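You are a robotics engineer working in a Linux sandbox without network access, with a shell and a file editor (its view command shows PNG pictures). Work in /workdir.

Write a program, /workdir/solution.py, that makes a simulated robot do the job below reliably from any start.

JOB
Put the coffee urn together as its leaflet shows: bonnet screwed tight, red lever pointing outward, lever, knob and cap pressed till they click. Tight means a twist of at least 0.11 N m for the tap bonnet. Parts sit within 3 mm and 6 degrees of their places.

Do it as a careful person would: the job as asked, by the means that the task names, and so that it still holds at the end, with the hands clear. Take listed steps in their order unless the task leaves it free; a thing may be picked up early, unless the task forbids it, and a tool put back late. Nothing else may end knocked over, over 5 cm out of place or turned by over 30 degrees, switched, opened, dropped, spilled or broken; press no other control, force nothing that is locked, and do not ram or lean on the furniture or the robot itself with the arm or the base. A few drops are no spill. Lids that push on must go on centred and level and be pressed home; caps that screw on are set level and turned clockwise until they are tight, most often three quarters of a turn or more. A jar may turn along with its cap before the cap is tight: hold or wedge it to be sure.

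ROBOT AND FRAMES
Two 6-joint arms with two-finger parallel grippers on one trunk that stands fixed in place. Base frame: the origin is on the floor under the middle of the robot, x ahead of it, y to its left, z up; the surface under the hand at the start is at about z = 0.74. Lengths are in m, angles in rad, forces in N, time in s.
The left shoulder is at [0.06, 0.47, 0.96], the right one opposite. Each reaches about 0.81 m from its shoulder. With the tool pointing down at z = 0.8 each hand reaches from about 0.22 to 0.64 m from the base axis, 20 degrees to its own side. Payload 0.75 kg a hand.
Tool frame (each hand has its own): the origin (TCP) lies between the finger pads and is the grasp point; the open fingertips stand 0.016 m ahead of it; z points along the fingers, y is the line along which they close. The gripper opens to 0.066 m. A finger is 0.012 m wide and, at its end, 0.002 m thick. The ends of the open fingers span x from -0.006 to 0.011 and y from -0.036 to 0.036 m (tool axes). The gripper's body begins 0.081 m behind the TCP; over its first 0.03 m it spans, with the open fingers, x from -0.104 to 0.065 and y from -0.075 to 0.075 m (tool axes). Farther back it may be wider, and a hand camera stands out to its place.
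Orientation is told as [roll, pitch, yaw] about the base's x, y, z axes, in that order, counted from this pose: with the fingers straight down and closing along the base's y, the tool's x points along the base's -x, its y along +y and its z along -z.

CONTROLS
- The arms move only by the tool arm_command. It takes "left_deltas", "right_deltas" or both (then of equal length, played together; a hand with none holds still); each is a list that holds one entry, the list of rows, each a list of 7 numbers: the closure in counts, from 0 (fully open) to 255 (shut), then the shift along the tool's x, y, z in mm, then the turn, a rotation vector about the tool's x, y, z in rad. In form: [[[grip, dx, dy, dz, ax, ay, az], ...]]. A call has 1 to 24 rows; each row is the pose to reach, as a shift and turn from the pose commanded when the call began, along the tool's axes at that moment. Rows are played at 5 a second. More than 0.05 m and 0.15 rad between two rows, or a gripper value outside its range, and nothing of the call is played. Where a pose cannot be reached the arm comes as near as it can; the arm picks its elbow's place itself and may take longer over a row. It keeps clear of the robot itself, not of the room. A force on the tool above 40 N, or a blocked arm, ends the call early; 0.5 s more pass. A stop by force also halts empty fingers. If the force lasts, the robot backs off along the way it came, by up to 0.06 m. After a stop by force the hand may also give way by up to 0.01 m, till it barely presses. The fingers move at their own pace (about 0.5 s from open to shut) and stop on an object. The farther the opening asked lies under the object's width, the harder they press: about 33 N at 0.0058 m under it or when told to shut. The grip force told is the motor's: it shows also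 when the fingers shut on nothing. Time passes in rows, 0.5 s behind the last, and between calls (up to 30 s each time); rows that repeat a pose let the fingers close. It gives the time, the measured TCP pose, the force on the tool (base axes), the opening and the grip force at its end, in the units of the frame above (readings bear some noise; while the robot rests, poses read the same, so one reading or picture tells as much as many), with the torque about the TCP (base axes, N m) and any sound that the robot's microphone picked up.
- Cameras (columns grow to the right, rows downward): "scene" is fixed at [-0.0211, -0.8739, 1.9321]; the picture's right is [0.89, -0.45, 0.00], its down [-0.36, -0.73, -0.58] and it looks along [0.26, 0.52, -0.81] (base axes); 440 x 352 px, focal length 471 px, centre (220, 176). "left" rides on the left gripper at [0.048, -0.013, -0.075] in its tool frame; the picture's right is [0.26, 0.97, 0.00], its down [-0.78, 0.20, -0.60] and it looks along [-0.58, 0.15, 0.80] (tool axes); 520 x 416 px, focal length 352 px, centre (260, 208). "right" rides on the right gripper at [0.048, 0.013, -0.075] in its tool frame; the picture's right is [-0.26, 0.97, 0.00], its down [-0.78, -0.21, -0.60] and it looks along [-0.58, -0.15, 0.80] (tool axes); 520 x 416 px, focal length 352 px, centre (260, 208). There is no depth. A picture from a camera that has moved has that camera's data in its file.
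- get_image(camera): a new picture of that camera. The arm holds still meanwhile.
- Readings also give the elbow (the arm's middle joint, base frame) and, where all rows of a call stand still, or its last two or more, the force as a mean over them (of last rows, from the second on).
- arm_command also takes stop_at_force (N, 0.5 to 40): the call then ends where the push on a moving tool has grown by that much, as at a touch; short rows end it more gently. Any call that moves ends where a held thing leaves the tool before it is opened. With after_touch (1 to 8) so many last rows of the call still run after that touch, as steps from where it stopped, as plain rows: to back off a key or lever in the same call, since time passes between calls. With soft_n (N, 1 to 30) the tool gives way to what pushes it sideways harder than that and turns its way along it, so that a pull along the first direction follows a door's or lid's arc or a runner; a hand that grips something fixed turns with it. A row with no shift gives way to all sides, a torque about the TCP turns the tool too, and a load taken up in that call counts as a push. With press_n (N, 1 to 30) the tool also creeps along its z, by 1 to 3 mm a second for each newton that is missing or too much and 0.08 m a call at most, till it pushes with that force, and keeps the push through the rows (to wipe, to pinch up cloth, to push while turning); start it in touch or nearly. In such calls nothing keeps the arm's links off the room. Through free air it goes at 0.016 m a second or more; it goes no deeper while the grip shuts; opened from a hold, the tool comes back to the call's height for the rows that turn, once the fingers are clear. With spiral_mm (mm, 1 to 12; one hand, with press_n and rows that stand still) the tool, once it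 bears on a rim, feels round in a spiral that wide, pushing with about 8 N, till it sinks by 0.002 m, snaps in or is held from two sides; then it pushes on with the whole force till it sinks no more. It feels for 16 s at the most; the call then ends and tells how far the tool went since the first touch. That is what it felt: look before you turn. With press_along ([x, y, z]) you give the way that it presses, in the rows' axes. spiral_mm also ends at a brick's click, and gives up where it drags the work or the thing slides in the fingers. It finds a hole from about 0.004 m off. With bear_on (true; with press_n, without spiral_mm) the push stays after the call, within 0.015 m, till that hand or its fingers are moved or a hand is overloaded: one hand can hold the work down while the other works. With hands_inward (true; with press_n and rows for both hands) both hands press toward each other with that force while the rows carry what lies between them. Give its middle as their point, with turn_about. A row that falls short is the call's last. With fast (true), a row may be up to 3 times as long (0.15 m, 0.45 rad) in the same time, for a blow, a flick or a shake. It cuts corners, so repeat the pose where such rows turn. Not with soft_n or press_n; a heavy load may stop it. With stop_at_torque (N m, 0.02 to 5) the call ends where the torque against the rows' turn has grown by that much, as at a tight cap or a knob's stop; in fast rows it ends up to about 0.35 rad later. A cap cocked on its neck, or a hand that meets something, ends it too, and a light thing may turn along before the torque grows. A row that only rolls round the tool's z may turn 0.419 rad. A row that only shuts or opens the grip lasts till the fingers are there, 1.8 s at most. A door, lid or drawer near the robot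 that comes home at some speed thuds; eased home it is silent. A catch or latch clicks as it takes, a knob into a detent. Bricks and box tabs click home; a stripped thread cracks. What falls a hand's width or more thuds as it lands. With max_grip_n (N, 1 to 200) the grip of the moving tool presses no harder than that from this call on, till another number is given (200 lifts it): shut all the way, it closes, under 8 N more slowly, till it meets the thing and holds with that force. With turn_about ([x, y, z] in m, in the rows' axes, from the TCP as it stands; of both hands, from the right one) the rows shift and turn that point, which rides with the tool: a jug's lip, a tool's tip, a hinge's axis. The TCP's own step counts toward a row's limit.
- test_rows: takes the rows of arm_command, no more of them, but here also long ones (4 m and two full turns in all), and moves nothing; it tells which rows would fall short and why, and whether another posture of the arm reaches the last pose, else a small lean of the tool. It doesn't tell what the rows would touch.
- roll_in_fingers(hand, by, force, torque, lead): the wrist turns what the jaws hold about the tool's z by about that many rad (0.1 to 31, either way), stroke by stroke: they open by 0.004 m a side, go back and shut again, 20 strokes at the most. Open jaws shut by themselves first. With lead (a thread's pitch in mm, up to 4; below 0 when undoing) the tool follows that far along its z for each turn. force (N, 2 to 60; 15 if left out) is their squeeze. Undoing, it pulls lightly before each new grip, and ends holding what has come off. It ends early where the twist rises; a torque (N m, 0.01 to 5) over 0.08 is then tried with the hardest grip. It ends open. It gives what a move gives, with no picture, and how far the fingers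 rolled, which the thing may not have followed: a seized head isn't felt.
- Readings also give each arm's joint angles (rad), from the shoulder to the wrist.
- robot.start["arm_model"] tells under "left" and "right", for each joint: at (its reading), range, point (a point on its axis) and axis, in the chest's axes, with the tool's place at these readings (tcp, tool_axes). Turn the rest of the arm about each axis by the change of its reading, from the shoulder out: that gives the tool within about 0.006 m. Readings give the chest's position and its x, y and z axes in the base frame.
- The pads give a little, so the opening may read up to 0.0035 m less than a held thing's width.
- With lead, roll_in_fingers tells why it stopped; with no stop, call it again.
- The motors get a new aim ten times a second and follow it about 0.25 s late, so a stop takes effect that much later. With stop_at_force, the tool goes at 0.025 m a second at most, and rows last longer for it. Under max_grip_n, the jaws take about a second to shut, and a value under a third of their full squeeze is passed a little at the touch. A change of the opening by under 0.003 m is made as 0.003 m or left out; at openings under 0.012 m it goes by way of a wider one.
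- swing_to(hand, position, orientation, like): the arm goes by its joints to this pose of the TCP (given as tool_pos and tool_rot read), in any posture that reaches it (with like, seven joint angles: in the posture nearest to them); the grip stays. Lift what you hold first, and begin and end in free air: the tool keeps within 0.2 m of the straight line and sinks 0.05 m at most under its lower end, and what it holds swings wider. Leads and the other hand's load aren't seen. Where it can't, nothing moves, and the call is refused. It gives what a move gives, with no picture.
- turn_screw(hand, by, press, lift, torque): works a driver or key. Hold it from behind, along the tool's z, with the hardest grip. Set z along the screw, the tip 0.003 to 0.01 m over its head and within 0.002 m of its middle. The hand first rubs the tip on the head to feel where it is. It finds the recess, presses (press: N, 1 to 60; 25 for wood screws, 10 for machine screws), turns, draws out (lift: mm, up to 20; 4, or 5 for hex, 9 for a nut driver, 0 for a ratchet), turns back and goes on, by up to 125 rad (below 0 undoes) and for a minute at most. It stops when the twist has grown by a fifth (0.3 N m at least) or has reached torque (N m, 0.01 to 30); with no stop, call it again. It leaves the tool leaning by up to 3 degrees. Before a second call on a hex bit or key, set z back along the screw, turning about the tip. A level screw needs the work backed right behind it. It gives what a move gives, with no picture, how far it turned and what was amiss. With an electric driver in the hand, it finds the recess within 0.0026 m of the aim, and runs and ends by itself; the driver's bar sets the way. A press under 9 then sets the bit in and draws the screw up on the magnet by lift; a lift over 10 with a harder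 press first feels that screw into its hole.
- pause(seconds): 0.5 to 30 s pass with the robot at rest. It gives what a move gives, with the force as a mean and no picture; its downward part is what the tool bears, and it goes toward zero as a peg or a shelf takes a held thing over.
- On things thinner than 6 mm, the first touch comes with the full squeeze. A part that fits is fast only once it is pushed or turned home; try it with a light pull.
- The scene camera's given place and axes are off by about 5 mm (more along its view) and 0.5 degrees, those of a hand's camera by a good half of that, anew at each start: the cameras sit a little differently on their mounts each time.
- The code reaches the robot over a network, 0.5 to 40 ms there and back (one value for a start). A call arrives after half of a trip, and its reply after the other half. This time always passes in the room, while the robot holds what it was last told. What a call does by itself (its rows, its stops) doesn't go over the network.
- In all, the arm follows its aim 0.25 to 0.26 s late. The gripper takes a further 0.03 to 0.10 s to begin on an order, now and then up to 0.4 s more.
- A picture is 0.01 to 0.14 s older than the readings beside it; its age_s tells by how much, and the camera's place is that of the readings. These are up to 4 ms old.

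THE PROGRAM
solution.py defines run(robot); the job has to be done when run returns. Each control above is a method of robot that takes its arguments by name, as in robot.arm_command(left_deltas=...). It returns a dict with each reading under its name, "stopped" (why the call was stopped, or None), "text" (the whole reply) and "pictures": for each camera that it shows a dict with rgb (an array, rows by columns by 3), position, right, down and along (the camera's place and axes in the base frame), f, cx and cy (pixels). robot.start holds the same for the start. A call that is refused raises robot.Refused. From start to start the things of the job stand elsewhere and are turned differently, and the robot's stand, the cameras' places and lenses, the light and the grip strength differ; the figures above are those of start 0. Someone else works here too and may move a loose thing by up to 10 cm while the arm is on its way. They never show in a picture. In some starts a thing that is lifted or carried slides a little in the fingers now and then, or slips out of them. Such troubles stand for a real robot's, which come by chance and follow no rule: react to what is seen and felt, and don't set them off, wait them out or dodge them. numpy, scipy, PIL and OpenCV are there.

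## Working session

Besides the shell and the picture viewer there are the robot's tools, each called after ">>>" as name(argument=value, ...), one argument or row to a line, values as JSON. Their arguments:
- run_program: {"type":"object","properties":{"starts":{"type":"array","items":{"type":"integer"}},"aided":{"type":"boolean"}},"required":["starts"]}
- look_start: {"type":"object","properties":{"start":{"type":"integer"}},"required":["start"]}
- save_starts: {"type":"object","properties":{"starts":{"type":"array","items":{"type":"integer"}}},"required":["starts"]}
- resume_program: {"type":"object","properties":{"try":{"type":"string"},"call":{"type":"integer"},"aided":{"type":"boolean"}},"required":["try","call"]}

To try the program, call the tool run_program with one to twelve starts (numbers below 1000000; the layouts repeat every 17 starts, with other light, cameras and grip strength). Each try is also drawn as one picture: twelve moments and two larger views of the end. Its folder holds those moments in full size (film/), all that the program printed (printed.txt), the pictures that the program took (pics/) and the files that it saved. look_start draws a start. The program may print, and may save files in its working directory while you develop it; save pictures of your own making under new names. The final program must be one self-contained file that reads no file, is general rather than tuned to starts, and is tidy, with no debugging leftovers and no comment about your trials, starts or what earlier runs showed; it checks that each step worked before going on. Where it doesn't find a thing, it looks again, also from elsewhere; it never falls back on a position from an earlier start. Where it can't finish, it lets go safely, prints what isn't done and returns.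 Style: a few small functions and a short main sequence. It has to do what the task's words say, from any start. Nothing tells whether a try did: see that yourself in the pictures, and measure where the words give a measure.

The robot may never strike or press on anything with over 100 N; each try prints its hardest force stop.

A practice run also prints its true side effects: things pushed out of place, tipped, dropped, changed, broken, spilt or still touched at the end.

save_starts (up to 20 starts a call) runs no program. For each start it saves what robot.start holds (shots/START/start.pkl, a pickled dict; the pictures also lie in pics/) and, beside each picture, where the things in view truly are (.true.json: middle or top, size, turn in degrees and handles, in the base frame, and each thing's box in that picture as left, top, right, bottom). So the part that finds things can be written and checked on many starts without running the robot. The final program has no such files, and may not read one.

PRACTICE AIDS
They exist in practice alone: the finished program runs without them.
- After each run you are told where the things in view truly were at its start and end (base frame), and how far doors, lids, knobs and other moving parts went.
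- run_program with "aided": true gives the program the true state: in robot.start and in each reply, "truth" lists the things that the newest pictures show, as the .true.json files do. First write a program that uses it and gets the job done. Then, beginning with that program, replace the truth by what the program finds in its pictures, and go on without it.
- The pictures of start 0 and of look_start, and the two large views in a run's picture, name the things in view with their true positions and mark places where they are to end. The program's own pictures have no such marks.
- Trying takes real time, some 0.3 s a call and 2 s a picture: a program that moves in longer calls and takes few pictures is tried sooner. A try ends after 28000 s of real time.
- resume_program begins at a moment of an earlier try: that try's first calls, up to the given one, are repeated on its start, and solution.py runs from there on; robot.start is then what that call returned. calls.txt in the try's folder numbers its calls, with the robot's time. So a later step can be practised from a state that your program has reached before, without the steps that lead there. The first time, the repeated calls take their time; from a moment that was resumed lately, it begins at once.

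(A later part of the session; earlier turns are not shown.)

>>> run_program(
  starts=[166,126,128,145,84,92,131,132,149,148,81,124],
  aided=true,
)

```text
start 166: the simulator could not run this start; take another

start 126: the program ran to its end; ended at 264 s after 149 calls; force stops 0; side effects: none; picture: runs/033_start126/film.png
truly, at the start (base frame, m): coffee urn middle [0.531, -0.044, 0.827], turned -92.0 degrees; pump tube middle [0.349, -0.468, 0.817], turned -1.0 degrees; grounds basket middle [0.481, -0.314, 0.768], turned -4.0 degrees; water spreader middle [0.342, 0.245, 0.761], turned -96.0 degrees; urn lid middle [0.503, 0.294, 0.763], turned -96.0 degrees; tap plunger middle [0.246, -0.483, 0.773], turned -143.0 degrees; tap spring middle [0.428, -0.531, 0.748], turned -157.0 degrees; gauge seal middle [0.411, -0.455, 0.757], turned -177.0 degrees; gauge tube middle [0.455, -0.45, 0.805], turned -90.0 degrees; sight knob middle [0.328, 0.383, 0.758], turned 22.0 degrees; tap bonnet middle [0.561, -0.543, 0.757], turned -123.0 degrees; tap lever middle [0.251, -0.249, 0.753], turned 49.0 degrees; gauge cap middle [0.286, -0.442, 0.752], turned 178.0 degrees; parts tray middle [0.42, -0.365, 0.755], turned -90.0 degrees; parts tray middle [0.439, 0.286, 0.746], turned -96.0 degrees
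truly, at the end (base frame, m): coffee urn middle [0.531, -0.044, 0.827], turned -92.0 degrees; pump tube middle [0.349, -0.468, 0.817], turned -1.0 degrees; grounds basket middle [0.481, -0.314, 0.768], turned -4.0 degrees; water spreader middle [0.342, 0.245, 0.761], turned -96.0 degrees; urn lid middle [0.503, 0.294, 0.763], turned -96.0 degrees; tap plunger middle [0.246, -0.483, 0.773], turned -143.0 degrees; tap spring middle [0.428, -0.531, 0.748], turned -157.0 degrees; gauge seal middle [0.554, -0.143, 0.8], turned -43.0 degrees; gauge tube middle [0.455, -0.45, 0.805], turned -90.0 degrees; sight knob middle [0.328, 0.383, 0.758], turned 22.0 degrees; tap bonnet middle [0.561, -0.543, 0.757], turned -123.0 degrees; tap lever middle [0.251, -0.249, 0.753], turned 49.0 degrees; gauge cap middle [0.286, -0.442, 0.752], turned 178.0 degrees; parts tray middle [0.42, -0.365, 0.755], turned -90.0 degrees; coffee urn leaflet middle [0.84, -0.056, 0.873], turned -80.0 degrees; parts tray middle [0.439, 0.286, 0.746], turned -96.0 degrees
done | END t264/250 23:30:55

start 128: the simulator could not run this start; take another

start 145: the simulator could not run this start; take another

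start 84: the simulator could not run this start; take another

start 92: the simulator could not run this start; take another

start 131: the program ran to its end; ended at 263 s after 134 calls; force stops 0; side effects: none; picture: runs/033_start131/film.png
truly, at the start (base frame, m): coffee urn middle [0.547, 0.093, 0.827], turned -89.0 degrees; pump tube middle [0.554, -0.34, 0.817], turned -73.0 degrees; grounds basket middle [0.5, -0.22, 0.768], turned -90.0 degrees; water spreader middle [0.295, 0.35, 0.762], turned 25.0 degrees; urn lid middle [0.494, 0.423, 0.763], turned -80.0 degrees; tap plunger middle [0.39, -0.185, 0.777], turned -90.0 degrees; tap spring middle [0.303, -0.308, 0.752], turned 45.0 degrees; gauge seal middle [0.596, -0.277, 0.753], turned 52.0 degrees; gauge tube middle [0.455, -0.35, 0.805], turned -90.0 degrees; sight knob middle [0.269, 0.517, 0.756], turned 117.0 degrees; tap bonnet middle [0.294, -0.374, 0.761], turned 111.0 degrees; tap lever middle [0.311, -0.187, 0.754], turned -90.0 degrees; gauge cap middle [0.475, -0.385, 0.752], turned 156.0 degrees; parts tray middle [0.42, -0.265, 0.755], turned -90.0 degrees; parts tray middle [0.435, 0.397, 0.746], turned -80.0 degrees
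truly, at the end (base frame, m): coffee urn middle [0.547, 0.093, 0.827], turned -90.0 degrees; pump tube middle [0.554, -0.34, 0.817], turned -73.0 degrees; grounds basket middle [0.5, -0.22, 0.768], turned -90.0 degrees; water spreader middle [0.295, 0.35, 0.762], turned 25.0 degrees; urn lid middle [0.494, 0.423, 0.763], turned -80.0 degrees; tap plunger middle [0.39, -0.185, 0.777], turned -90.0 degrees; tap spring middle [0.303, -0.308, 0.752], turned 45.0 degrees; gauge seal middle [0.575, -0.005, 0.8], turned 113.0 degrees; gauge tube middle [0.455, -0.35, 0.805], turned -90.0 degrees; sight knob middle [0.269, 0.517, 0.756], turned 117.0 degrees; tap bonnet middle [0.294, -0.374, 0.761], turned 111.0 degrees; tap lever middle [0.311, -0.187, 0.754], turned -90.0 degrees; gauge cap middle [0.475, -0.385, 0.752], turned 156.0 degrees; coffee urn leaflet middle [0.8, -0.022, 0.873], turned -86.0 degrees; parts tray middle [0.42, -0.265, 0.755], turned -90.0 degrees; parts tray middle [0.435, 0.397, 0.746], turned -80.0 degrees
done | END t263/247 23:30:54

start 132: the simulator could not run this start; take another

start 149: the simulator could not run this start; take another

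start 148: the program ran to its end; ended at 469 s after 239 calls; force stops 0; side effects: none; picture: runs/033_start148/film.png
truly, at the start (base frame, m): coffee urn middle [0.547, 0.093, 0.827], turned -89.0 degrees; pump tube middle [0.554, -0.34, 0.817], turned -73.0 degrees; grounds basket middle [0.5, -0.22, 0.768], turned -90.0 degrees; water spreader middle [0.295, 0.35, 0.762], turned 25.0 degrees; urn lid middle [0.494, 0.423, 0.763], turned -80.0 degrees; tap plunger middle [0.39, -0.185, 0.777], turned -90.0 degrees; tap spring middle [0.303, -0.308, 0.752], turned 45.0 degrees; gauge seal middle [0.596, -0.277, 0.753], turned 52.0 degrees; gauge tube middle [0.455, -0.35, 0.805], turned -90.0 degrees; sight knob middle [0.269, 0.517, 0.756], turned 117.0 degrees; tap bonnet middle [0.294, -0.374, 0.761], turned 111.0 degrees; tap lever middle [0.311, -0.187, 0.754], turned -90.0 degrees; gauge cap middle [0.475, -0.385, 0.752], turned 156.0 degrees; parts tray middle [0.42, -0.265, 0.755], turned -90.0 degrees
truly, at the end (base frame, m): coffee urn middle [0.548, 0.093, 0.827], turned -89.0 degrees; pump tube middle [0.554, -0.34, 0.817], turned -73.0 degrees; grounds basket middle [0.5, -0.22, 0.768], turned -90.0 degrees; urn lid middle [0.494, 0.423, 0.763], turned -80.0 degrees; tap plunger middle [0.39, -0.185, 0.777], turned -90.0 degrees; tap spring middle [0.303, -0.308, 0.752], turned 45.0 degrees; gauge seal middle [0.577, -0.004, 0.8], turned 67.0 degrees; gauge tube middle [0.455, -0.35, 0.805], turned -90.0 degrees; sight knob middle [0.269, 0.517, 0.756], turned 117.0 degrees; tap bonnet middle [0.294, -0.374, 0.761], turned 111.0 degrees; tap lever middle [0.312, -0.187, 0.754], turned -90.0 degrees; gauge cap middle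 [0.475, -0.385, 0.752], turned 156.0 degrees; coffee urn leaflet middle [0.8, -0.022, 0.873], turned -86.0 degrees; parts tray middle [0.42, -0.265, 0.755], turned -90.0 degrees; parts tray middle [0.435, 0.397, 0.746], turned -80.0 degrees
trouble the seal has shifted in the fingers | done | END t469/453 23:34:14

start 81: the program ran to its end; ended at 235 s after 133 calls; force stops 0; side effects: none; picture: runs/033_start81/film.png
truly, at the start (base frame, m): coffee urn middle [0.556, 0.036, 0.827], turned -89.0 degrees; pump tube middle [0.648, -0.453, 0.813], turned -124.0 degrees; grounds basket middle [0.537, -0.251, 0.768], turned -89.0 degrees; water spreader middle [0.362, 0.357, 0.762], turned 168.0 degrees; urn lid middle [0.589, 0.384, 0.764], turned 8.0 degrees; tap plunger middle [0.298, -0.222, 0.773], turned 107.0 degrees; gauge seal middle [0.465, -0.372, 0.757], turned 146.0 degrees; gauge tube middle [0.505, -0.35, 0.805], turned -90.0 degrees; sight knob middle [0.371, 0.476, 0.758], turned 11.0 degrees; tap bonnet middle [0.433, -0.281, 0.761], turned 172.0 degrees; tap lever middle [0.33, -0.154, 0.754], turned -88.0 degrees; gauge cap middle [0.405, -0.451, 0.748], turned 175.0 degrees; parts tray middle [0.47, -0.265, 0.755], turned -90.0 degrees
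truly, at the end (base frame, m): coffee urn middle [0.556, 0.036, 0.827], turned -89.0 degrees; pump tube middle [0.648, -0.453, 0.813], turned -124.0 degrees; grounds basket middle [0.537, -0.251, 0.768], turned -89.0 degrees; water spreader middle [0.362, 0.357, 0.762], turned 168.0 degrees; urn lid middle [0.589, 0.384, 0.764], turned 8.0 degrees; gauge seal middle [0.586, -0.061, 0.8], turned 113.0 degrees; gauge tube middle [0.505, -0.35, 0.805], turned -90.0 degrees; sight knob middle [0.371, 0.476, 0.758], turned 11.0 degrees; tap bonnet middle [0.433, -0.281, 0.761], turned 172.0 degrees; gauge cap middle [0.405, -0.451, 0.748], turned 175.0 degrees; parts tray middle [0.47, -0.265, 0.755], turned -90.0 degrees; coffee urn leaflet middle [0.847, -0.03, 0.873], turned -88.0 degrees; parts tray middle [0.508, 0.381, 0.746], turned -94.0 degrees
done | END t235/220 23:30:21

start 124: the simulator could not run this start; take another
```

```bash
cd /workdir; ls; ls dev dev/src; wc -l dev/src/*.py; ls runs | tail -30
```

```text
__pycache__
dev
pics
runs
shots
solution.py
src
start0
view
dev:
ba.py
ba0.pkl
ba1.pkl
ba2.py
base.py
cr.py
crop.py
data.py
dev
drops.py
e1.py
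e2.py
e3.py
e4.py
e5.py
e6.py
em.py
fing.py
fing2.py
geo.py
hooks.py
jumps.py
kin.py
lay.py
lens.py
lst.py
m1.py
m2.py
m3.py
mk.sh
mock.py
mock2.py
mv.py
off.py
old_g_skills.txt
ortho.py
ov.py
phases.py
pv.py
rl.py
scatter.py
sealx.py
shapes0.py
sheet.py
shp.py
strict.py
sub.py
sv.py
t10.py
t11.py
t12.py
t13.py
t14.py
t15.py
t16.py
t17.py
t18.py
t19.py
t2.py
t20.py
t21.py
t22.py
t23.py
t24.py
t25.py
t26.py
t27.py
t28.py
t29.py
t3.py
t30.py
t31.py
t32.py
t33.py
t34.py
t35.py
t36.py
t37.py
t38.py
t39.py
t4.py
t40.py
t41.py
t42.py
t43.py
t44.py
t45.py
t46.py
t47.py
t48.py
t49.py
t5.py
t50.py
t51.py
t52.py
t53.py
t54.py
t6.py
t7.py
t8.py
t9.py
t_cal.py
tr.py
upr.py
view
030_start148
030_start151
031_start160
031_start161
031_start162
031_start163
031_start164
031_start165
031_start166
031_start167
032_start126
032_start128
032_start131
032_start132
032_start145
032_start166
032_start84
032_start92
033_start124
033_start126
033_start128
033_start131
033_start132
033_start145
033_start148
033_start149
033_start166
033_start81
033_start84
033_start92ls: cannot access 'dev/src': No such file or directory
wc: 'dev/src/*.py': No such file or directory
```

```bash
cd /workdir; for d in runs/033*; do echo "=== $d"; grep -h "^PUSH\|hold err\|INSPECT\|trouble" $d/trace.txt 2>/dev/null | cut -c1-220; done
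```

```text
=== runs/033_start124
=== runs/033_start126
  hold err [-0.5  0.8  0.5] lean 0/1 w15.3
  hold err [-0.4  1.2  0.3] lean 0/2 w15.3
  hold err [ 0.2  1.4 -0.3] lean 9/9 w10.6
PUSH off(2.5, 2.5) False h56.9 true 57 lean 9/9 v28
  hold err [-0.2  1.8 -0.8] lean 0/1 w10.6
  hold err [ 0.7  1.9 -1.2] lean 1/1 w10.6
PUSH off(0, 0) True h44.1 true 45 lean 1/1 v30
 INSPECT seal True 0.12 d[-0.2 -0.1  0.3] lean 0.2 yaw -0 fast False TRUE v34 d[0.6 0.1 1.8] tilt 2 yaw 49 urn [559.0 -19.0] -92.0 0
=== runs/033_start128
=== runs/033_start131
  hold err [-5.3  2.9  2.9] lean 1/0 w16.3
  hold err [-5.6  3.6  1.7] lean 1/0 w16.3
  hold err [-6.1  2.7  0.9] lean 1/0 w10.2
PUSH off(0, 0) True h44.0 true 45 lean 1/0 v28
 INSPECT seal True 0.40 d[-0.2  0.3  1.1] lean 0.3 yaw -0 fast False TRUE v32 d[-1.0  0.0  1.8] tilt 1 yaw -157 urn [574.0 119.0] -90.0 0
=== runs/033_start132
=== runs/033_start145
=== runs/033_start148
  hold err [-5.2  3.2  4.3] lean 2/1 w14.9
  hold err [-5.5  2.1  3.0] lean 1/1 w14.9
  hold err [-4.2  4.2  2.4] lean 10/11 w9.6
PUSH off(2.5, 2.5) False h55.8 true 57 lean 10/11 v28
trouble the seal has shifted in the fingers
  hold err [-4.3  1.8  2.7] lean 1/1 w9.6
  hold err [-4.1  2.4  4.4] lean 1/0 w15.8
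  hold err [-4.1  2.8  3.7] lean 0/1 w15.8
  hold err [-4.5  1.9  2.9] lean 2/0 w9.6
PUSH off(0, 0) True h51.6 true 52 lean 2/0 v60
 INSPECT seal True 0.21 d[-0.3 -0.3  0.5] lean 0.5 yaw 0 fast False TRUE v64 d[-0.3 -0.5  1.8] tilt 1 yaw 156 urn [575.0 119.0] -89.0 0
=== runs/033_start149
=== runs/033_start166
=== runs/033_start81
  hold err [-3.5  4.6  2.3] lean 1/1 w14.6
  hold err [-4.2  5.1  1.6] lean 2/1 w14.6
  hold err [-4.1  4.5  1.4] lean 1/3 w10.4
PUSH off(-3.5, 0) True h52.7 true 53 lean 1/3 v28
 INSPECT seal True 0.12 d[-0.3  0.1  0.2] lean 0.4 yaw -0 fast False TRUE v32 d[-1.3 -0.5  1.8] tilt 0 yaw -158 urn [583.0  62.0] -89.0 0
=== runs/033_start84
=== runs/033_start92
```

```bash
cd /workdir; wc -l src/*.py; cat dev/mk.sh; cat src/i_steps.py
```

```text
  162 src/a_kin.py
  175 src/b_view.py
  248 src/c_model.py
  137 src/d_arm.py
  329 src/e_plan.py
  123 src/f_find.py
  156 src/g_cell.py
  240 src/h_moves.py
  335 src/i_steps.py
   47 src/j_main.py
 1952 total
#!/bin/bash
# usage: mk.sh [dev tails...]
cd /workdir; cat src/*.py > solution.py; for t in "$@"; do cat dev/$t.py >> solution.py; done; python3 -m py_compile solution.py && wc -l solution.py


# ------------------------------------------------------------------- steps

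class Job:
    """A part on its way to its place, which is measured by the arm that takes it there."""

    def __init__(self, cell, part, route):
        self.cell, self.part, self.route = cell, part, route
        self.name, self.arm, self.fit = part.name, route.arm, FITS[part.name]
        self.engaged, self.fastened, self.twists = False, False, []
        self.site = self.rest = None

    def measure(self, part_is_there):
        """Looks at the part's place from both sides. Returns the views."""
        fit, self.site = self.fit, self.cell.urn
        top = max(frame.p[2] + solid.top for _, solid, frame in self.site.only(fit.guides).solids(SHAPES))
        height, parts, guides = (top - TABLE) / MM - fit.hold, [], fit.guides
        if part_is_there:
            self.part.pose = self.place(fit.seat)
            height, parts = max(height, fit.seat), [self.part]
        hand, posture = self.place(height) @ self.route.grasp, self.arm.joints(self.place(fit.seat + fit.drop) @ self.route.grasp)
        if part_is_there and self.name == "lid":  # from close by, the lid would hide the whole pot
            hand = vantage(self.cell, [self.arm], self.place(200).p, 0.22)[1]
            posture = self.arm.joints(hand)
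        if part_is_there and self.name == "spreader":  # it hides its own guides
            guides += ("pot",)
        self.site, self.rest, views = scout(self.cell, self.arm, hand, posture, guides, parts)
        return views

    def place(self, height):
        return self.site.pose @ self.fit.at(height) @ self.route.turn

    def hand(self, height):
        return self.place(height) @ self.arm.in_hand.inv()

    @property
    def height(self):
        return self.site.pose.into(self.part.pose.p)[2] / MM

    @property
    def deepest(self):
        return self.hand(self.fit.seat + self.fit.drop - (6 if self.name in CLICKING else 4))

    @property
    def brace(self):
        """A push on the tap leans toward the pot, so that the urn stays on its feet."""
        return -self.site.pose.R[:, 0] * (self.fit.site == TAP)

    @property
    def swivel(self):
        """By how much a part that has to point one way misses it, as a share of what is allowed."""
        return self.fit.keyed * abs((self.place(0).inv() @ self.part.pose).yaw) / ALLOWED_ANGLE

    @property
    def error(self):
        """The part's largest error as a share of what is allowed. It cannot really be under its seat."""
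        error = self.place(self.fit.seat).inv() @ self.part.pose
        error.p[2] *= 1 if error.p[2] > 0 else 0.3
        return max(norm(error.p) / ALLOWED_SHIFT, error.lean / ALLOWED_ANGLE, self.swivel)

    def look_at_hold(self):
        view = self.arm.look()
        check_hold(self.arm, view, [self.site, self.rest])
        return view

    def glance(self, view):
        self.site.covariance = spread(1.2 * MM, 0.8 * MM, 0.0005, 0.0005)
        refit(self.site, [view], [self.rest, self.part])


def bring(job):
    """Carries the part over its place."""
    job.cell.travel(job.arm, job.hand(job.fit.arrive))
    view = job.look_at_hold()
    if job.fit.keyed:
        expect(job.part, [view], [job.site, job.rest])


def check_room(job):
    """Makes sure that the hand can take the part all the way to its seat, as it is held now."""
    q = job.arm.joints(job.hand(job.fit.seat + job.fit.drop))
    if joint_room(q) < -0.05 or Obstacles([job.site, job.rest]).room(job.arm, q, job.arm.width) < 0.3:
        raise Trouble(f"the {job.name} has shifted in the fingers")


def enters(job):
    """Lowers the part. Returns whether it has gone in. The seal needs a push for that, too light to tip it over on the rim."""
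    arm, soft = job.arm, job.name == "seal"
    if soft:
        arm.close(30)
    arm.settle(job.hand(job.fit.entry + 3))
    lower(arm, job.deepest)
    if soft:
        drive(arm, job.deepest, 6, creep=0.0028)
        job.look_at_hold()
    return job.height < job.fit.entry - 3 and not (soft and job.part.pose.lean > 0.15)


def engage(job):
    """Lowers the part into its place. Where it catches, the hand looks again, then tries around that place."""
    arm, fit, measured = job.arm, job.fit, job.site.pose
    for attempt in range(8):
        check_room(job)
        arm.settle(job.hand(fit.entry + 6))
        if attempt < 2 and job.name != "pump":  # the pump does not stand out against the inside of the pot
            view = job.look_at_hold()
            if fit.site != POT or job.name == "knob":
                job.glance(view)
            measured = job.site.pose
        elif attempt:
            job.site.pose = measured + fit.search * MM * rot_z(attempt * np.pi / 3)[:, 0]
        job.engaged = enters(job)
        if job.engaged:
            return
    raise Trouble(f"the {job.name} does not go in")


def set_on_thread(job):
    """Makes sure that the bonnet rests level on its thread, and not on the plunger's collar just above it."""
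    arm, thread = job.arm, job.fit.seat + job.fit.drop
    for _ in range(7):
        if job.height < thread + 3.5 and job.part.pose.lean < 0.08:
            return
        arm.settle(job.hand(thread + 10))
        job.look_at_hold()
        arm.settle(job.hand(thread + 7))
        lower(arm, job.deepest)
    raise Trouble("the bonnet does not get down to its thread")


def stroke(job, hand, start, end, press):
    """Turns the hand about the part's axis. Returns the twist against it, from the motors' torque and the wrist's lag."""
    arm, q, aims = job.arm, job.arm.q, []
    for angle in np.linspace(start, end, 9)[1:]:
        before, q = q, arm.joints(hand.turned(angle, job.place(0).p))
        aims.append(arm.order(q, q - before, np.r_[-press * UP, 0, 0, 0]))
    arm.play(aims + aims[-1:] * 3)
    arm.check()
    lag = wrap(arm.pose.yaw - hand.yaw - end)
    return (arm.reply[f"{arm.name}_wrist_torque"][2] + JOINT_STIFFNESS[5] * lag) / 2


def follow(job, height):
    """Looks how far the bonnet has come down and where the urn has crept meanwhile. Returns whether the bonnet stands straight."""
    part, urn = job.part, job.cell.urn
    part.pose, part.covariance = job.place(height), spread(2 * MM, MM, 0.003, 0.003)
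    if refit(part, [job.arm.look()], [job.site, job.rest]) < 0.36:
        return False
    creep = (part.pose.p - job.place(job.height).p) * [1, 1, 0]
    sideways = creep @ urn.pose.R[:, 1]
    for body in (job.site, job.rest, urn):
        body.pose = body.pose.turned(0.7 * sideways / (TAP[0] * MM), job.place(0).p) + creep
    return True


def screw(job):
    """Turns the bonnet clockwise, stroke by stroke, until it is down and twice takes well over the twist that was asked.
    The twist rises and falls as the fingers pass the ribs, so the last strokes end at two different angles."""
    set_on_thread(job)
    arm, fit, start, height, blocked = job.arm, job.fit, 0.0, job.height, []
    hand = job.hand(height)
    for count in range(38):
        down = height < fit.seat + 2.5
        end = -SCREW_STROKE / (2 if down and count % 2 else 1)
        job.twists.append(stroke(job, hand, start, end, 5 if height > fit.seat + 4 else 1))
        fingers_slid = arm.width / MM < fit.width - 2
        blocked.append(fingers_slid or job.twists[-1] > np.median(job.twists[:20]) + 1.4 * TIGHT)
        job.fastened = down and sum(blocked[-5:]) >= 2
        arm.ease()
        if job.fastened:
            return
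        arm.held, start = None, SCREW_STROKE
        arm.open(opening(fit))
        stroke(job, hand, end, start, 0)
        if not follow(job, height):
            return
        height = max(fit.seat, (height + job.height) / 2)
        hand = job.place(height) @ job.route.grasp
        arm.settle(hand.turned(start, job.place(0).p), 0.0012)
        grip(arm, job.part, fit)


def push_home(job):
    arm, cell = job.arm, job.cell
    if job.name == "seal":
        with steadied(cell, cell.other(arm)) as most:
            arm.close(30)
            drive(arm, job.deepest, min(most, job.fit.press))
    elif not arm.clicked and job.name != "spring":
        drive(arm, job.deepest, job.fit.press, job.brace)
    if arm.width > 0.003 and (job.fit.site == GAUGE or job.fit.keyed):
        arm.settle(job.hand(job.height), 0.0012)


def secure(job):
    """Brings an engaged part home and lets go of it."""
    try:
        (screw if job.name == "bonnet" else push_home)(job)
    finally:
        if job.name in CLICKING:
            job.fastened = job.arm.clicked
        release(job.arm, opening(job.fit))


def tamp(job, force):
    """Presses on the part's top with the fingertips until it clicks."""
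    cell, part, top = job.cell, job.part, UP * SHAPES[job.name][0].top
    arm, hand = fingertips_on(cell, [job.arm] if job.fit.site == GAUGE else cell.arms, part.pose.out(top))
    if hand is None:
        raise Trouble(f"the {job.name} cannot be pressed")
    before = part.pose
    site, rest, views = scout(cell, arm, hand, arm.joints(hand), job.fit.guides, [part])
    part.pose, part.covariance = site.pose @ job.site.pose.inv() @ before, spread(MM, MM, 0.01, 0.02)
    refit(part, views, [site, rest])
    hand, arm.clicked = hand + (part.pose.out(top) - before.out(top)), False
    arm.open(0.004)
    arm.glide(stand_off(hand, 0.6))
    arm.settle(hand + 0.005 * UP)
    with steadied(cell, cell.other(arm)) if job.fit.site == GAUGE else contextlib.nullcontext(force) as most:
        lower(arm, hand + -0.008 * UP)
        drive(arm, hand + -0.008 * UP, min(force, most), job.brace, creep=0.0042)
        job.fastened = arm.clicked
        arm.glide(arm.pose + 0.01 * UP, stand_off(hand))


def find_on_urn(job):
    """Measures the part where it was left, be it home, high or askew. Returns whether it is there at all."""
    part, fit = job.part, job.fit
    job.cell.bodies[job.name] = part
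    views = job.measure(part_is_there=True)
    seat, askew = job.place(fit.seat), spread(1.5 * MM, 3 * MM, 0.06, 0.15)
    cocked = [(fit.seat + 2, 0.2), (fit.entry - 4, 0.2), (fit.entry - 4, 0.45)]
    guesses = [(seat, spread(0.5 * MM, 1.5 * MM, 0.01, 0.08), 0)]
    guesses += [(job.place(height), askew, 0.05) for height in np.arange(fit.seat + 3, fit.entry + 4, 8)]
    guesses += [(job.place(height) @ Pose(R=rot(lean * rot_z(heading)[:, 0])), askew, 0.1) for height, lean in cocked for heading in HEADINGS[::4]]
    guesses += [(seat @ Pose(R=rot_z(yaw)), askew, 0.05) for yaw in HEADINGS[1:] if fit.keyed]
    refit_among(part, views, [job.site, job.rest], guesses)
    if job.name in ("lever", "seal") and redness(part.pose.out(0.75 * SHAPES[job.name][0].top * UP), views) < 0.35:
        return False
    resembles_its_place = job.name in ("plunger", "spreader")
    return match(part, views, [job.site, job.rest]) > (PLAIN if resembles_its_place else FAINT)


def work_loose(job):
    """A lever that has clicked in cannot be turned: this takes it off again, with a light pull and a twist to and fro."""
    arm, hand = job.arm, job.arm.pose
    for angle in (0.04, -0.04, 0.07, -0.07, 0.11, -0.11):
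        if arm.clicked:
            arm.glide(hand.turned(angle, job.part.pose.p) + 0.004 * UP)
    job.fastened = arm.clicked


def grip_again(job):
    """Takes hold of a part that does not sit right, and sets it in anew unless it is stuck in its place."""
    arm, part, width = job.arm, job.part, opening(job.fit)
    hand = part.pose @ job.route.grasp
    if strain(arm, [hand], width, job.cell.obstacles(arm)) == np.inf:
        hand = Pose(hand.out(FINGERTIP), (job.place(0) @ job.route.grasp).R) @ Pose(-FINGERTIP)
    entered = job.height < job.fit.entry - 1
    stuck = entered and (job.name == "bonnet" or job.name == "seal" and part.pose.lean < 0.12)
    arm.clicked = job.fastened and job.name in CLICKING
    arm.open(width)
    job.cell.travel(arm, stand_off(hand))
    arm.settle(hand, 0.0012)
    grip(arm, part, job.fit)
    arm.taken_from = job.place(0)
    if job.swivel > 0.5:
        work_loose(job)
    if not (stuck or job.fastened):
        engage(job)


def fetch(cell, part):
    """Takes a loose part to its place, by way of a spot on the table where it needs another grip."""
    cell.bodies[part.name], cell.job = part, None
    for _ in range(8):
        route, fallen = plan(cell.arms, part, cell.urn, cell.things), part.fallen
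        if not route.spot:
            break
        pick(cell, part, route)
        set_down(cell, route.arm, route.spot)
        if fallen and examine(cell, part) < FAINT:
            raise Trouble(f"the {part.name} has rolled away")
    else:
        raise Trouble(f"the {part.name} cannot be brought into a good grip")
    job = Job(cell, part, route)
    job.measure(part_is_there=False)
    pick(cell, part, route)
    cell.job = job
    bring(job)
    engage(job)


def find_again(cell, name):
    """After a mishap: the part where it lies loose, or None when it is on the urn."""
    best, parts, job = (FAINT, None), (cell.put_aside, cell.bodies.get(name)), cell.job
    engaged = job and job.engaged
    if engaged:
        job.engaged = False
        if find_on_urn(job):
            return None
    cell.put_aside = None
    for part in parts:
        if part and part.name == name and best[0] < PLAIN:
            cell.bodies[name] = part
            cell.doubts.append((name, part.middle))
            best = max(best, (examine(cell, part), part), key=lambda entry: entry[0])
    if best[0] < PLAIN and job and not engaged and find_on_urn(job):
        return None
    if best[1] is None:
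        raise Trouble(f"the {name} was not found")
    return best[1]


def fit_part(cell, name, again):
    part = find_again(cell, name) if again or name not in cell.bodies else cell.bodies[name]
    if part:
        fetch(cell, part)
        secure(cell.job)
    job = cell.job
    for attempt in range(5):
        if not find_on_urn(job):
            raise Trouble(f"the {name} is not on the urn")
        loose = name in (*CLICKING, "bonnet") and not job.fastened
        if job.error < (job.fit.share if attempt < 2 else 1) and not loose:
            cell.pieces[name], cell.job = job.fit.at(job.fit.seat), None
            del cell.bodies[name]
            return
        if loose and name in CLICKING and job.error < 1.7 and job.swivel < 0.5 and attempt % 2 == 0:
            tamp(job, 22 + 2 * attempt)
        else:
            grip_again(job)
            secure(job)
    raise Trouble(f"the {name} does not sit right")
```

```bash
cd /workdir; cat src/h_moves.py src/j_main.py
```

```text
# ------------------------------------------------------------------- moves

FAINT, PLAIN = 0.28, 0.42  # outlines that show this well may be, or surely are, the thing sought


def aside(cell, arm, hand, posture):
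    """Hand poses to both sides of this one, as far as the arm can take them."""
    poses = []
    for sign in (1, -1):
        tries = [hand + sign * sideways * hand.R[:, 1] for sideways in (0.03, 0.02, 0.01)]
        poses.append(next((pose for pose in tries if cell.reachable(arm, pose, posture)), hand))
    return poses


def clarity(body, views, others):
    """How well the body shows, with allowance for the faint outline of glass."""
    return match(body, views, others) * {"knob": 1.3, "tube": 1.2}.get(body.name, 1)


def redness(point, views):
    return max(sample(view.tints(), view.pixels(point))[2] for view in views)


def expect(body, views, others, least=FAINT):
    if clarity(body, views, others) < least:
        raise Trouble(f"the {body.name} is not where it was")


def vantage(cell, arms, point, distance):
    """The handiest arm and hand pose whose camera sees the point from this distance, between the fingertips."""
    obstacles, found = Obstacles(cell.things), []
    for arm, heading, tilt in itertools.product(arms, HEADINGS, (0, 0.3, 0.5, 0.75, 1)):
        hand = hand_pose(point, heading, tilt) @ Pose(-arm.mount.out(distance * np.array([0, -0.15, 1])))
        sight = np.linspace((hand @ arm.mount).p, point, 12)[:-3]
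        found.append((strain(arm, [hand], 0.066, obstacles) + tilt + 3 * (obstacles.distance(sight).min() < 0), arm, hand))
    cost, arm, hand = min(found, key=lambda entry: entry[0])
    if cost == np.inf:
        raise Trouble("no camera gets near enough")
    return arm, hand


def look_around(cell, arm, hand, posture):
    """Two views, from both sides of this pose."""
    arm.open()
    first, second = aside(cell, arm, hand, posture)
    cell.travel(arm, first)
    view = arm.look()
    arm.glide(second)
    return [view, arm.look()]


def examine(cell, part):
    """Looks closely at a loose part to tell which way up it rests. Returns how well it shows."""
    middle = part.middle
    arm, hand = vantage(cell, cell.arms, middle, 0.15 + 0.8 * SHAPES[part.name][0].top)
    views = look_around(cell, arm, hand, arm.joints(hand))
    spot, doubt = ground(cell.things, middle, middle + 0.001, 1)[0], spread(5 * MM, 2.5 * MM, 0.06, 0.12)
    guesses = [(pose + spot, doubt, 0) for kind in ("standing", "lying", "inverted") for pose in attitudes(part.name, kind)]
    refit_among(part, views, cell.things, [(part.pose, doubt, 0), *guesses], convincing=1)
    return clarity(part, views, cell.things)


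def grip(arm, part, fit):
    arm.close(fit.squeeze)
    if not (0.6 if part.name in ("seal", "spring") else 0.85) * fit.width - 2 < arm.width / MM < fit.width + 3:
        arm.open(opening(fit))
        raise Trouble(f"the fingers missed the {part.name}")
    arm.held, arm.in_hand, arm.taken_from = part, arm.pose.inv() @ part.pose, part.pose
    arm.in_hand.p[1] -= arm.in_hand.out(np.array([fit.offset, 0, fit.hold]) * MM)[1]


def release(arm, width):
    arm.held = None
    arm.open(width)
    arm.glide(stand_off(arm.pose))


def pick(cell, part, route):
    """Looks at the part from two places on the way down, grips it and lifts it."""
    arm, views = route.arm, []
    arm.clicked = False

    def look(leeway, least):
        views.append(arm.look())
        locate(part, views, cell.things, leeway)
        expect(part, views[-1:], cell.things, least)
        return part.pose @ route.grasp

    arm.open(opening(route.fit))
    hand = part.pose @ route.grasp
    posture = arm.joints(hand)
    above = behind(hand) if cell.reachable(arm, behind(hand), posture) else stand_off(hand)
    cell.travel(arm, max(aside(cell, arm, above, posture), key=lambda pose: norm(pose.p - above.p)))
    hand = look(3 * MM, 0.8 * FAINT)
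    arm.glide(stand_off(hand, 0.9), stand_off(hand, 0.3))
    arm.settle(look(1.5 * MM, 0.65 * FAINT), 0.0012)
    grip(arm, part, route.fit)
    arm.glide(arm.pose + 0.04 * UP)


def check_hold(arm, view, others=()):
    """Finds how the held part sits between the fingers, where it may have slid or swung."""
    part, tool = arm.held, arm.pose
    if part.name == "spring":  # its coils give no clear outline between the fingers
        return
    (across, closing, along), pivot = tool.R.T, tool.out(FINGERTIP - [0, 0, 0.004])
    swing = np.r_[np.cross(closing, part.pose.p - pivot), closing]
    narrow = spread(0.4 * MM, MM, 0.005, 0.05) + scatter(0.015 * swing, np.r_[MM * closing, 0, 0, 0])
    wide = narrow + scatter(0.08 * swing, np.r_[3 * MM * across, 0, 0, 0], np.r_[3 * MM * along, 0, 0, 0])
    guesses, soft = [(part.pose, narrow, 0), (part.pose, wide, 0.05), *swivelled(part, part.pose.axis, wide)], part.name == "seal"
    if soft:  # it flattens, swells a little in the other directions, and swings at a light touch
        flattening = max(0, 0.95 - arm.width / (FITS["seal"].width * MM))
        part.squash = flattening * (0.1 * np.eye(3) - 1.1 * scatter(closing @ part.pose.R))
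        guesses += [(Pose(pivot, rot(sign * angle * closing)) @ (part.pose + -pivot), narrow + scatter(0.04 * swing), 0.01)
                    for angle in (0.1, 0.2, 0.32, 0.46) for sign in (1, -1)]
    refit_among(part, [view], others, guesses, convincing=1 if soft else 0.55)
    arm.in_hand, part.squash = tool.inv() @ part.pose, np.zeros((3, 3))


def scatter(*twists):
    return sum(np.outer(twist, twist) for twist in twists)


def lower(arm, goal, step=0.003):
    """Lowers the hand toward its goal until something stops it."""
    heights = [arm.pose.p[2] - goal.p[2]]
    while heights[-1] > 0.001 and (len(heights) < 3 or heights[-3] - heights[-1] > 0.5 * step):
        arm.glide(goal + max(heights[-1] - step, 0) * UP)
        heights.append(arm.pose.p[2] - goal.p[2])


def push(arm, goal, force):
    """Bears down with this force at the fingertips, keeping the hand above its goal."""
    hand = goal + max(arm.pose.p[2] - goal.p[2] - 0.0015, 0) * UP
    q = arm.joints(hand)
    aim = arm.order(q, arm.joints(hand + -0.003 * UP) - q, np.r_[force, np.cross(hand.R @ FINGERTIP, force)])
    arm.play([(arm.aim + aim) / 2, aim, aim])


def drive(arm, goal, most, brace=np.zeros(3), creep=0.007):
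    """Pushes toward the goal, harder while nothing gives, until a click or the force `most`, or until the hand creeps aside.
    Hard pushes lean along `brace`."""
    force, correction, start = 2.0, np.zeros(3), arm.pose.p
    for _ in range(40):
        if arm.clicked or arm.reply["stopped"] or arm.pose.p[2] < goal.p[2] + 0.001 or norm((arm.pose.p - start)[:2]) > creep:
            break
        before = arm.pose.p[2]
        push(arm, goal + correction, -force * UP + 0.45 * max(force - 8, 0) * brace)
        gained = (before - arm.pose.p[2]) / MM
        if force >= most and gained < 0.7:
            break
        force = np.clip(force + max(3 - 1.5 * gained, -3), 0, most)
        correction = 0.7 * correction + 0.5 * (goal.p - arm.pose.p) * [1, 1, 0]
    arm.ease()


def set_down(cell, arm, rest):
    """Puts the held part on the table in this pose."""
    cell.travel(arm, (rest + 0.04 * UP) @ arm.in_hand.inv())
    check_hold(arm, arm.look())
    arm.settle((rest + 0.006 * UP) @ arm.in_hand.inv())
    lower(arm, (rest + -0.004 * UP) @ arm.in_hand.inv())
    arm.ease()
    arm.held.pose = rest + (arm.held.pose.p - rest.p) * [1, 1, 0]
    release(arm, arm.width + 0.017)


def set_aside(cell, arm):
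    """Puts the held part on the handiest free spot, the same way up as it was taken."""
    part, obstacles = arm.held, cell.obstacles(arm)
    arm.glide(arm.pose_at(raised(arm, arm.q, max(0.02, TABLE + FITS[part.name].arrive * MM - part.pose.p[2]))))

    def cost(rest):
        hand = rest @ arm.in_hand.inv() + 0.003 * UP
        return strain(arm, [hand, *lifting(hand)], arm.width + 0.017, obstacles)

    poses = [resting(part.name, rot_z(yaw) @ arm.taken_from.R) for yaw in HEADINGS]
    rests = [pose + spot for spot in itertools.islice(free_spots(part, cell.urn, cell.things), 12) for pose in poses]
    if not rests or cost(min(rests, key=cost)) == np.inf:
        raise Trouble(f"there is no place for the {part.name}")
    set_down(cell, arm, min(rests, key=cost))
    cell.job, cell.put_aside = None, part


def scout(cell, arm, hand, posture, guides, parts=()):
    """Measures the urn and some of its pieces from a little behind this pose of the hand. Returns these pieces, the rest and the views."""
    urn = cell.urn
    arm.open()
    poses = [back(hand, share) for share in (1, 1.4, 1.9, 2.5, 0) for back in (behind, stand_off)]
    hand = next((pose for pose in poses if cell.reachable(arm, pose, posture)), None)
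    if hand is None:
        raise Trouble(f"the {arm.name} arm cannot look at the urn")
    views = look_around(cell, arm, hand, posture)
    urn.covariance = spread(4.5 * MM, 2.5 * MM, 0.003, 0.015)
    refit(urn, views, parts, together=True)
    expect(urn, views, parts)
    site, rest = urn.only(guides), urn.only(set(urn.pieces) - set(guides))
    site.covariance = spread(2.5 * MM, 2 * MM, 0.0005, 0.0005)
    refit(site, views, [rest, *parts], together=True)
    return site, rest, views


def fingertips_on(cell, arms, point):
    """The handiest arm and pose for bearing down on a point with the fingertips. The pose is None where there is none."""
    obstacles = Obstacles([body for body in cell.things if all(body is not arm.held for arm in arms)])

    def cost(arm, hand):
        stretched = np.exp((JOINT_LOW[2] - arm.joints(hand)[2]) / 0.3)
        return strain(arm, [hand + 0.004 * UP, stand_off(hand)], 0.016, obstacles) + 2 * (hand.lean - np.pi)**2 + 5 * stretched

    hands = [hand_pose(point, heading, tilt) @ Pose((-0.007, 0, -0.016)) for heading in HEADINGS for tilt in np.arange(0.15, 1, 0.15)]
    arm, hand = min(itertools.product(arms, hands), key=lambda way: cost(*way))
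    return arm, hand if cost(arm, hand) < np.inf else None


@contextlib.contextmanager
def steadied(cell, arm):
    """Keeps the urn from tipping: this hand bears on the handle opposite the gauge. Gives the force that the gauge can then take."""
    urn, before = cell.urn, cell.urn.pose
    _, hand = fingertips_on(cell, [arm], before.out(HANDLE))
    if hand is None:
        yield 19
        return
    arm.steadying = True
    try:
        scout(cell, arm, hand, arm.joints(hand), ("pot",))
        hand = urn.pose @ before.inv() @ hand
        arm.open(0.016)
        arm.glide(hand + 0.008 * UP)
        lower(arm, hand + -0.008 * UP)
        for force in (5, 10):
            push(arm, hand + -0.008 * UP, -force * UP)
        yield 30
    finally:
        urn.pose, arm.steadying = before, False
        arm.ease()
        arm.glide(arm.pose + 0.01 * UP, stand_off(arm.pose))
        cell.park(arm)


# -------------------------------------------------------------------- main

def clear_hands(cell):
    """Puts down what is still held and takes both arms out of the way."""
    for arm in cell.arms:
        arm.ease()
        if arm.held:
            set_aside(cell, arm)
        elif arm.pose.p[2] < TABLE + 0.25:
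            arm.glide(stand_off(arm.pose))
    for arm in cell.arms:
        cell.park(arm)


def let_go(arm):
    """The last resort for a part that cannot be put aside: the hand lowers it where it is."""
    with contextlib.suppress(Trouble, arm.robot.Refused):
        lower(arm, arm.pose + (TABLE - arm.held.pose.p[2]) * UP)
    if arm.held:
        release(arm, arm.width + 0.017)


def run(robot):
    cell, todo, troubles = Cell(robot), list(FITS), 0
    stocked = False
    while todo and troubles < 8:
        try:
            if not stocked:
                clear_hands(cell)
                take_stock(cell)
                stocked = True
            fit_part(cell, todo[0], again=troubles > 0)
            todo.pop(0)
            troubles = 0
        except (Trouble, robot.Refused, ValueError) as trouble:
            print(f"{todo[0]}: {trouble}")
            stocked, troubles = False, troubles + 1
    try:
        clear_hands(cell)
    except (Trouble, robot.Refused) as trouble:
        print(trouble)
        for arm in cell.arms:
            if arm.held:
                let_go(arm)
    print(f"Not done: {', '.join(todo)}." if todo else "The urn is assembled.")
```

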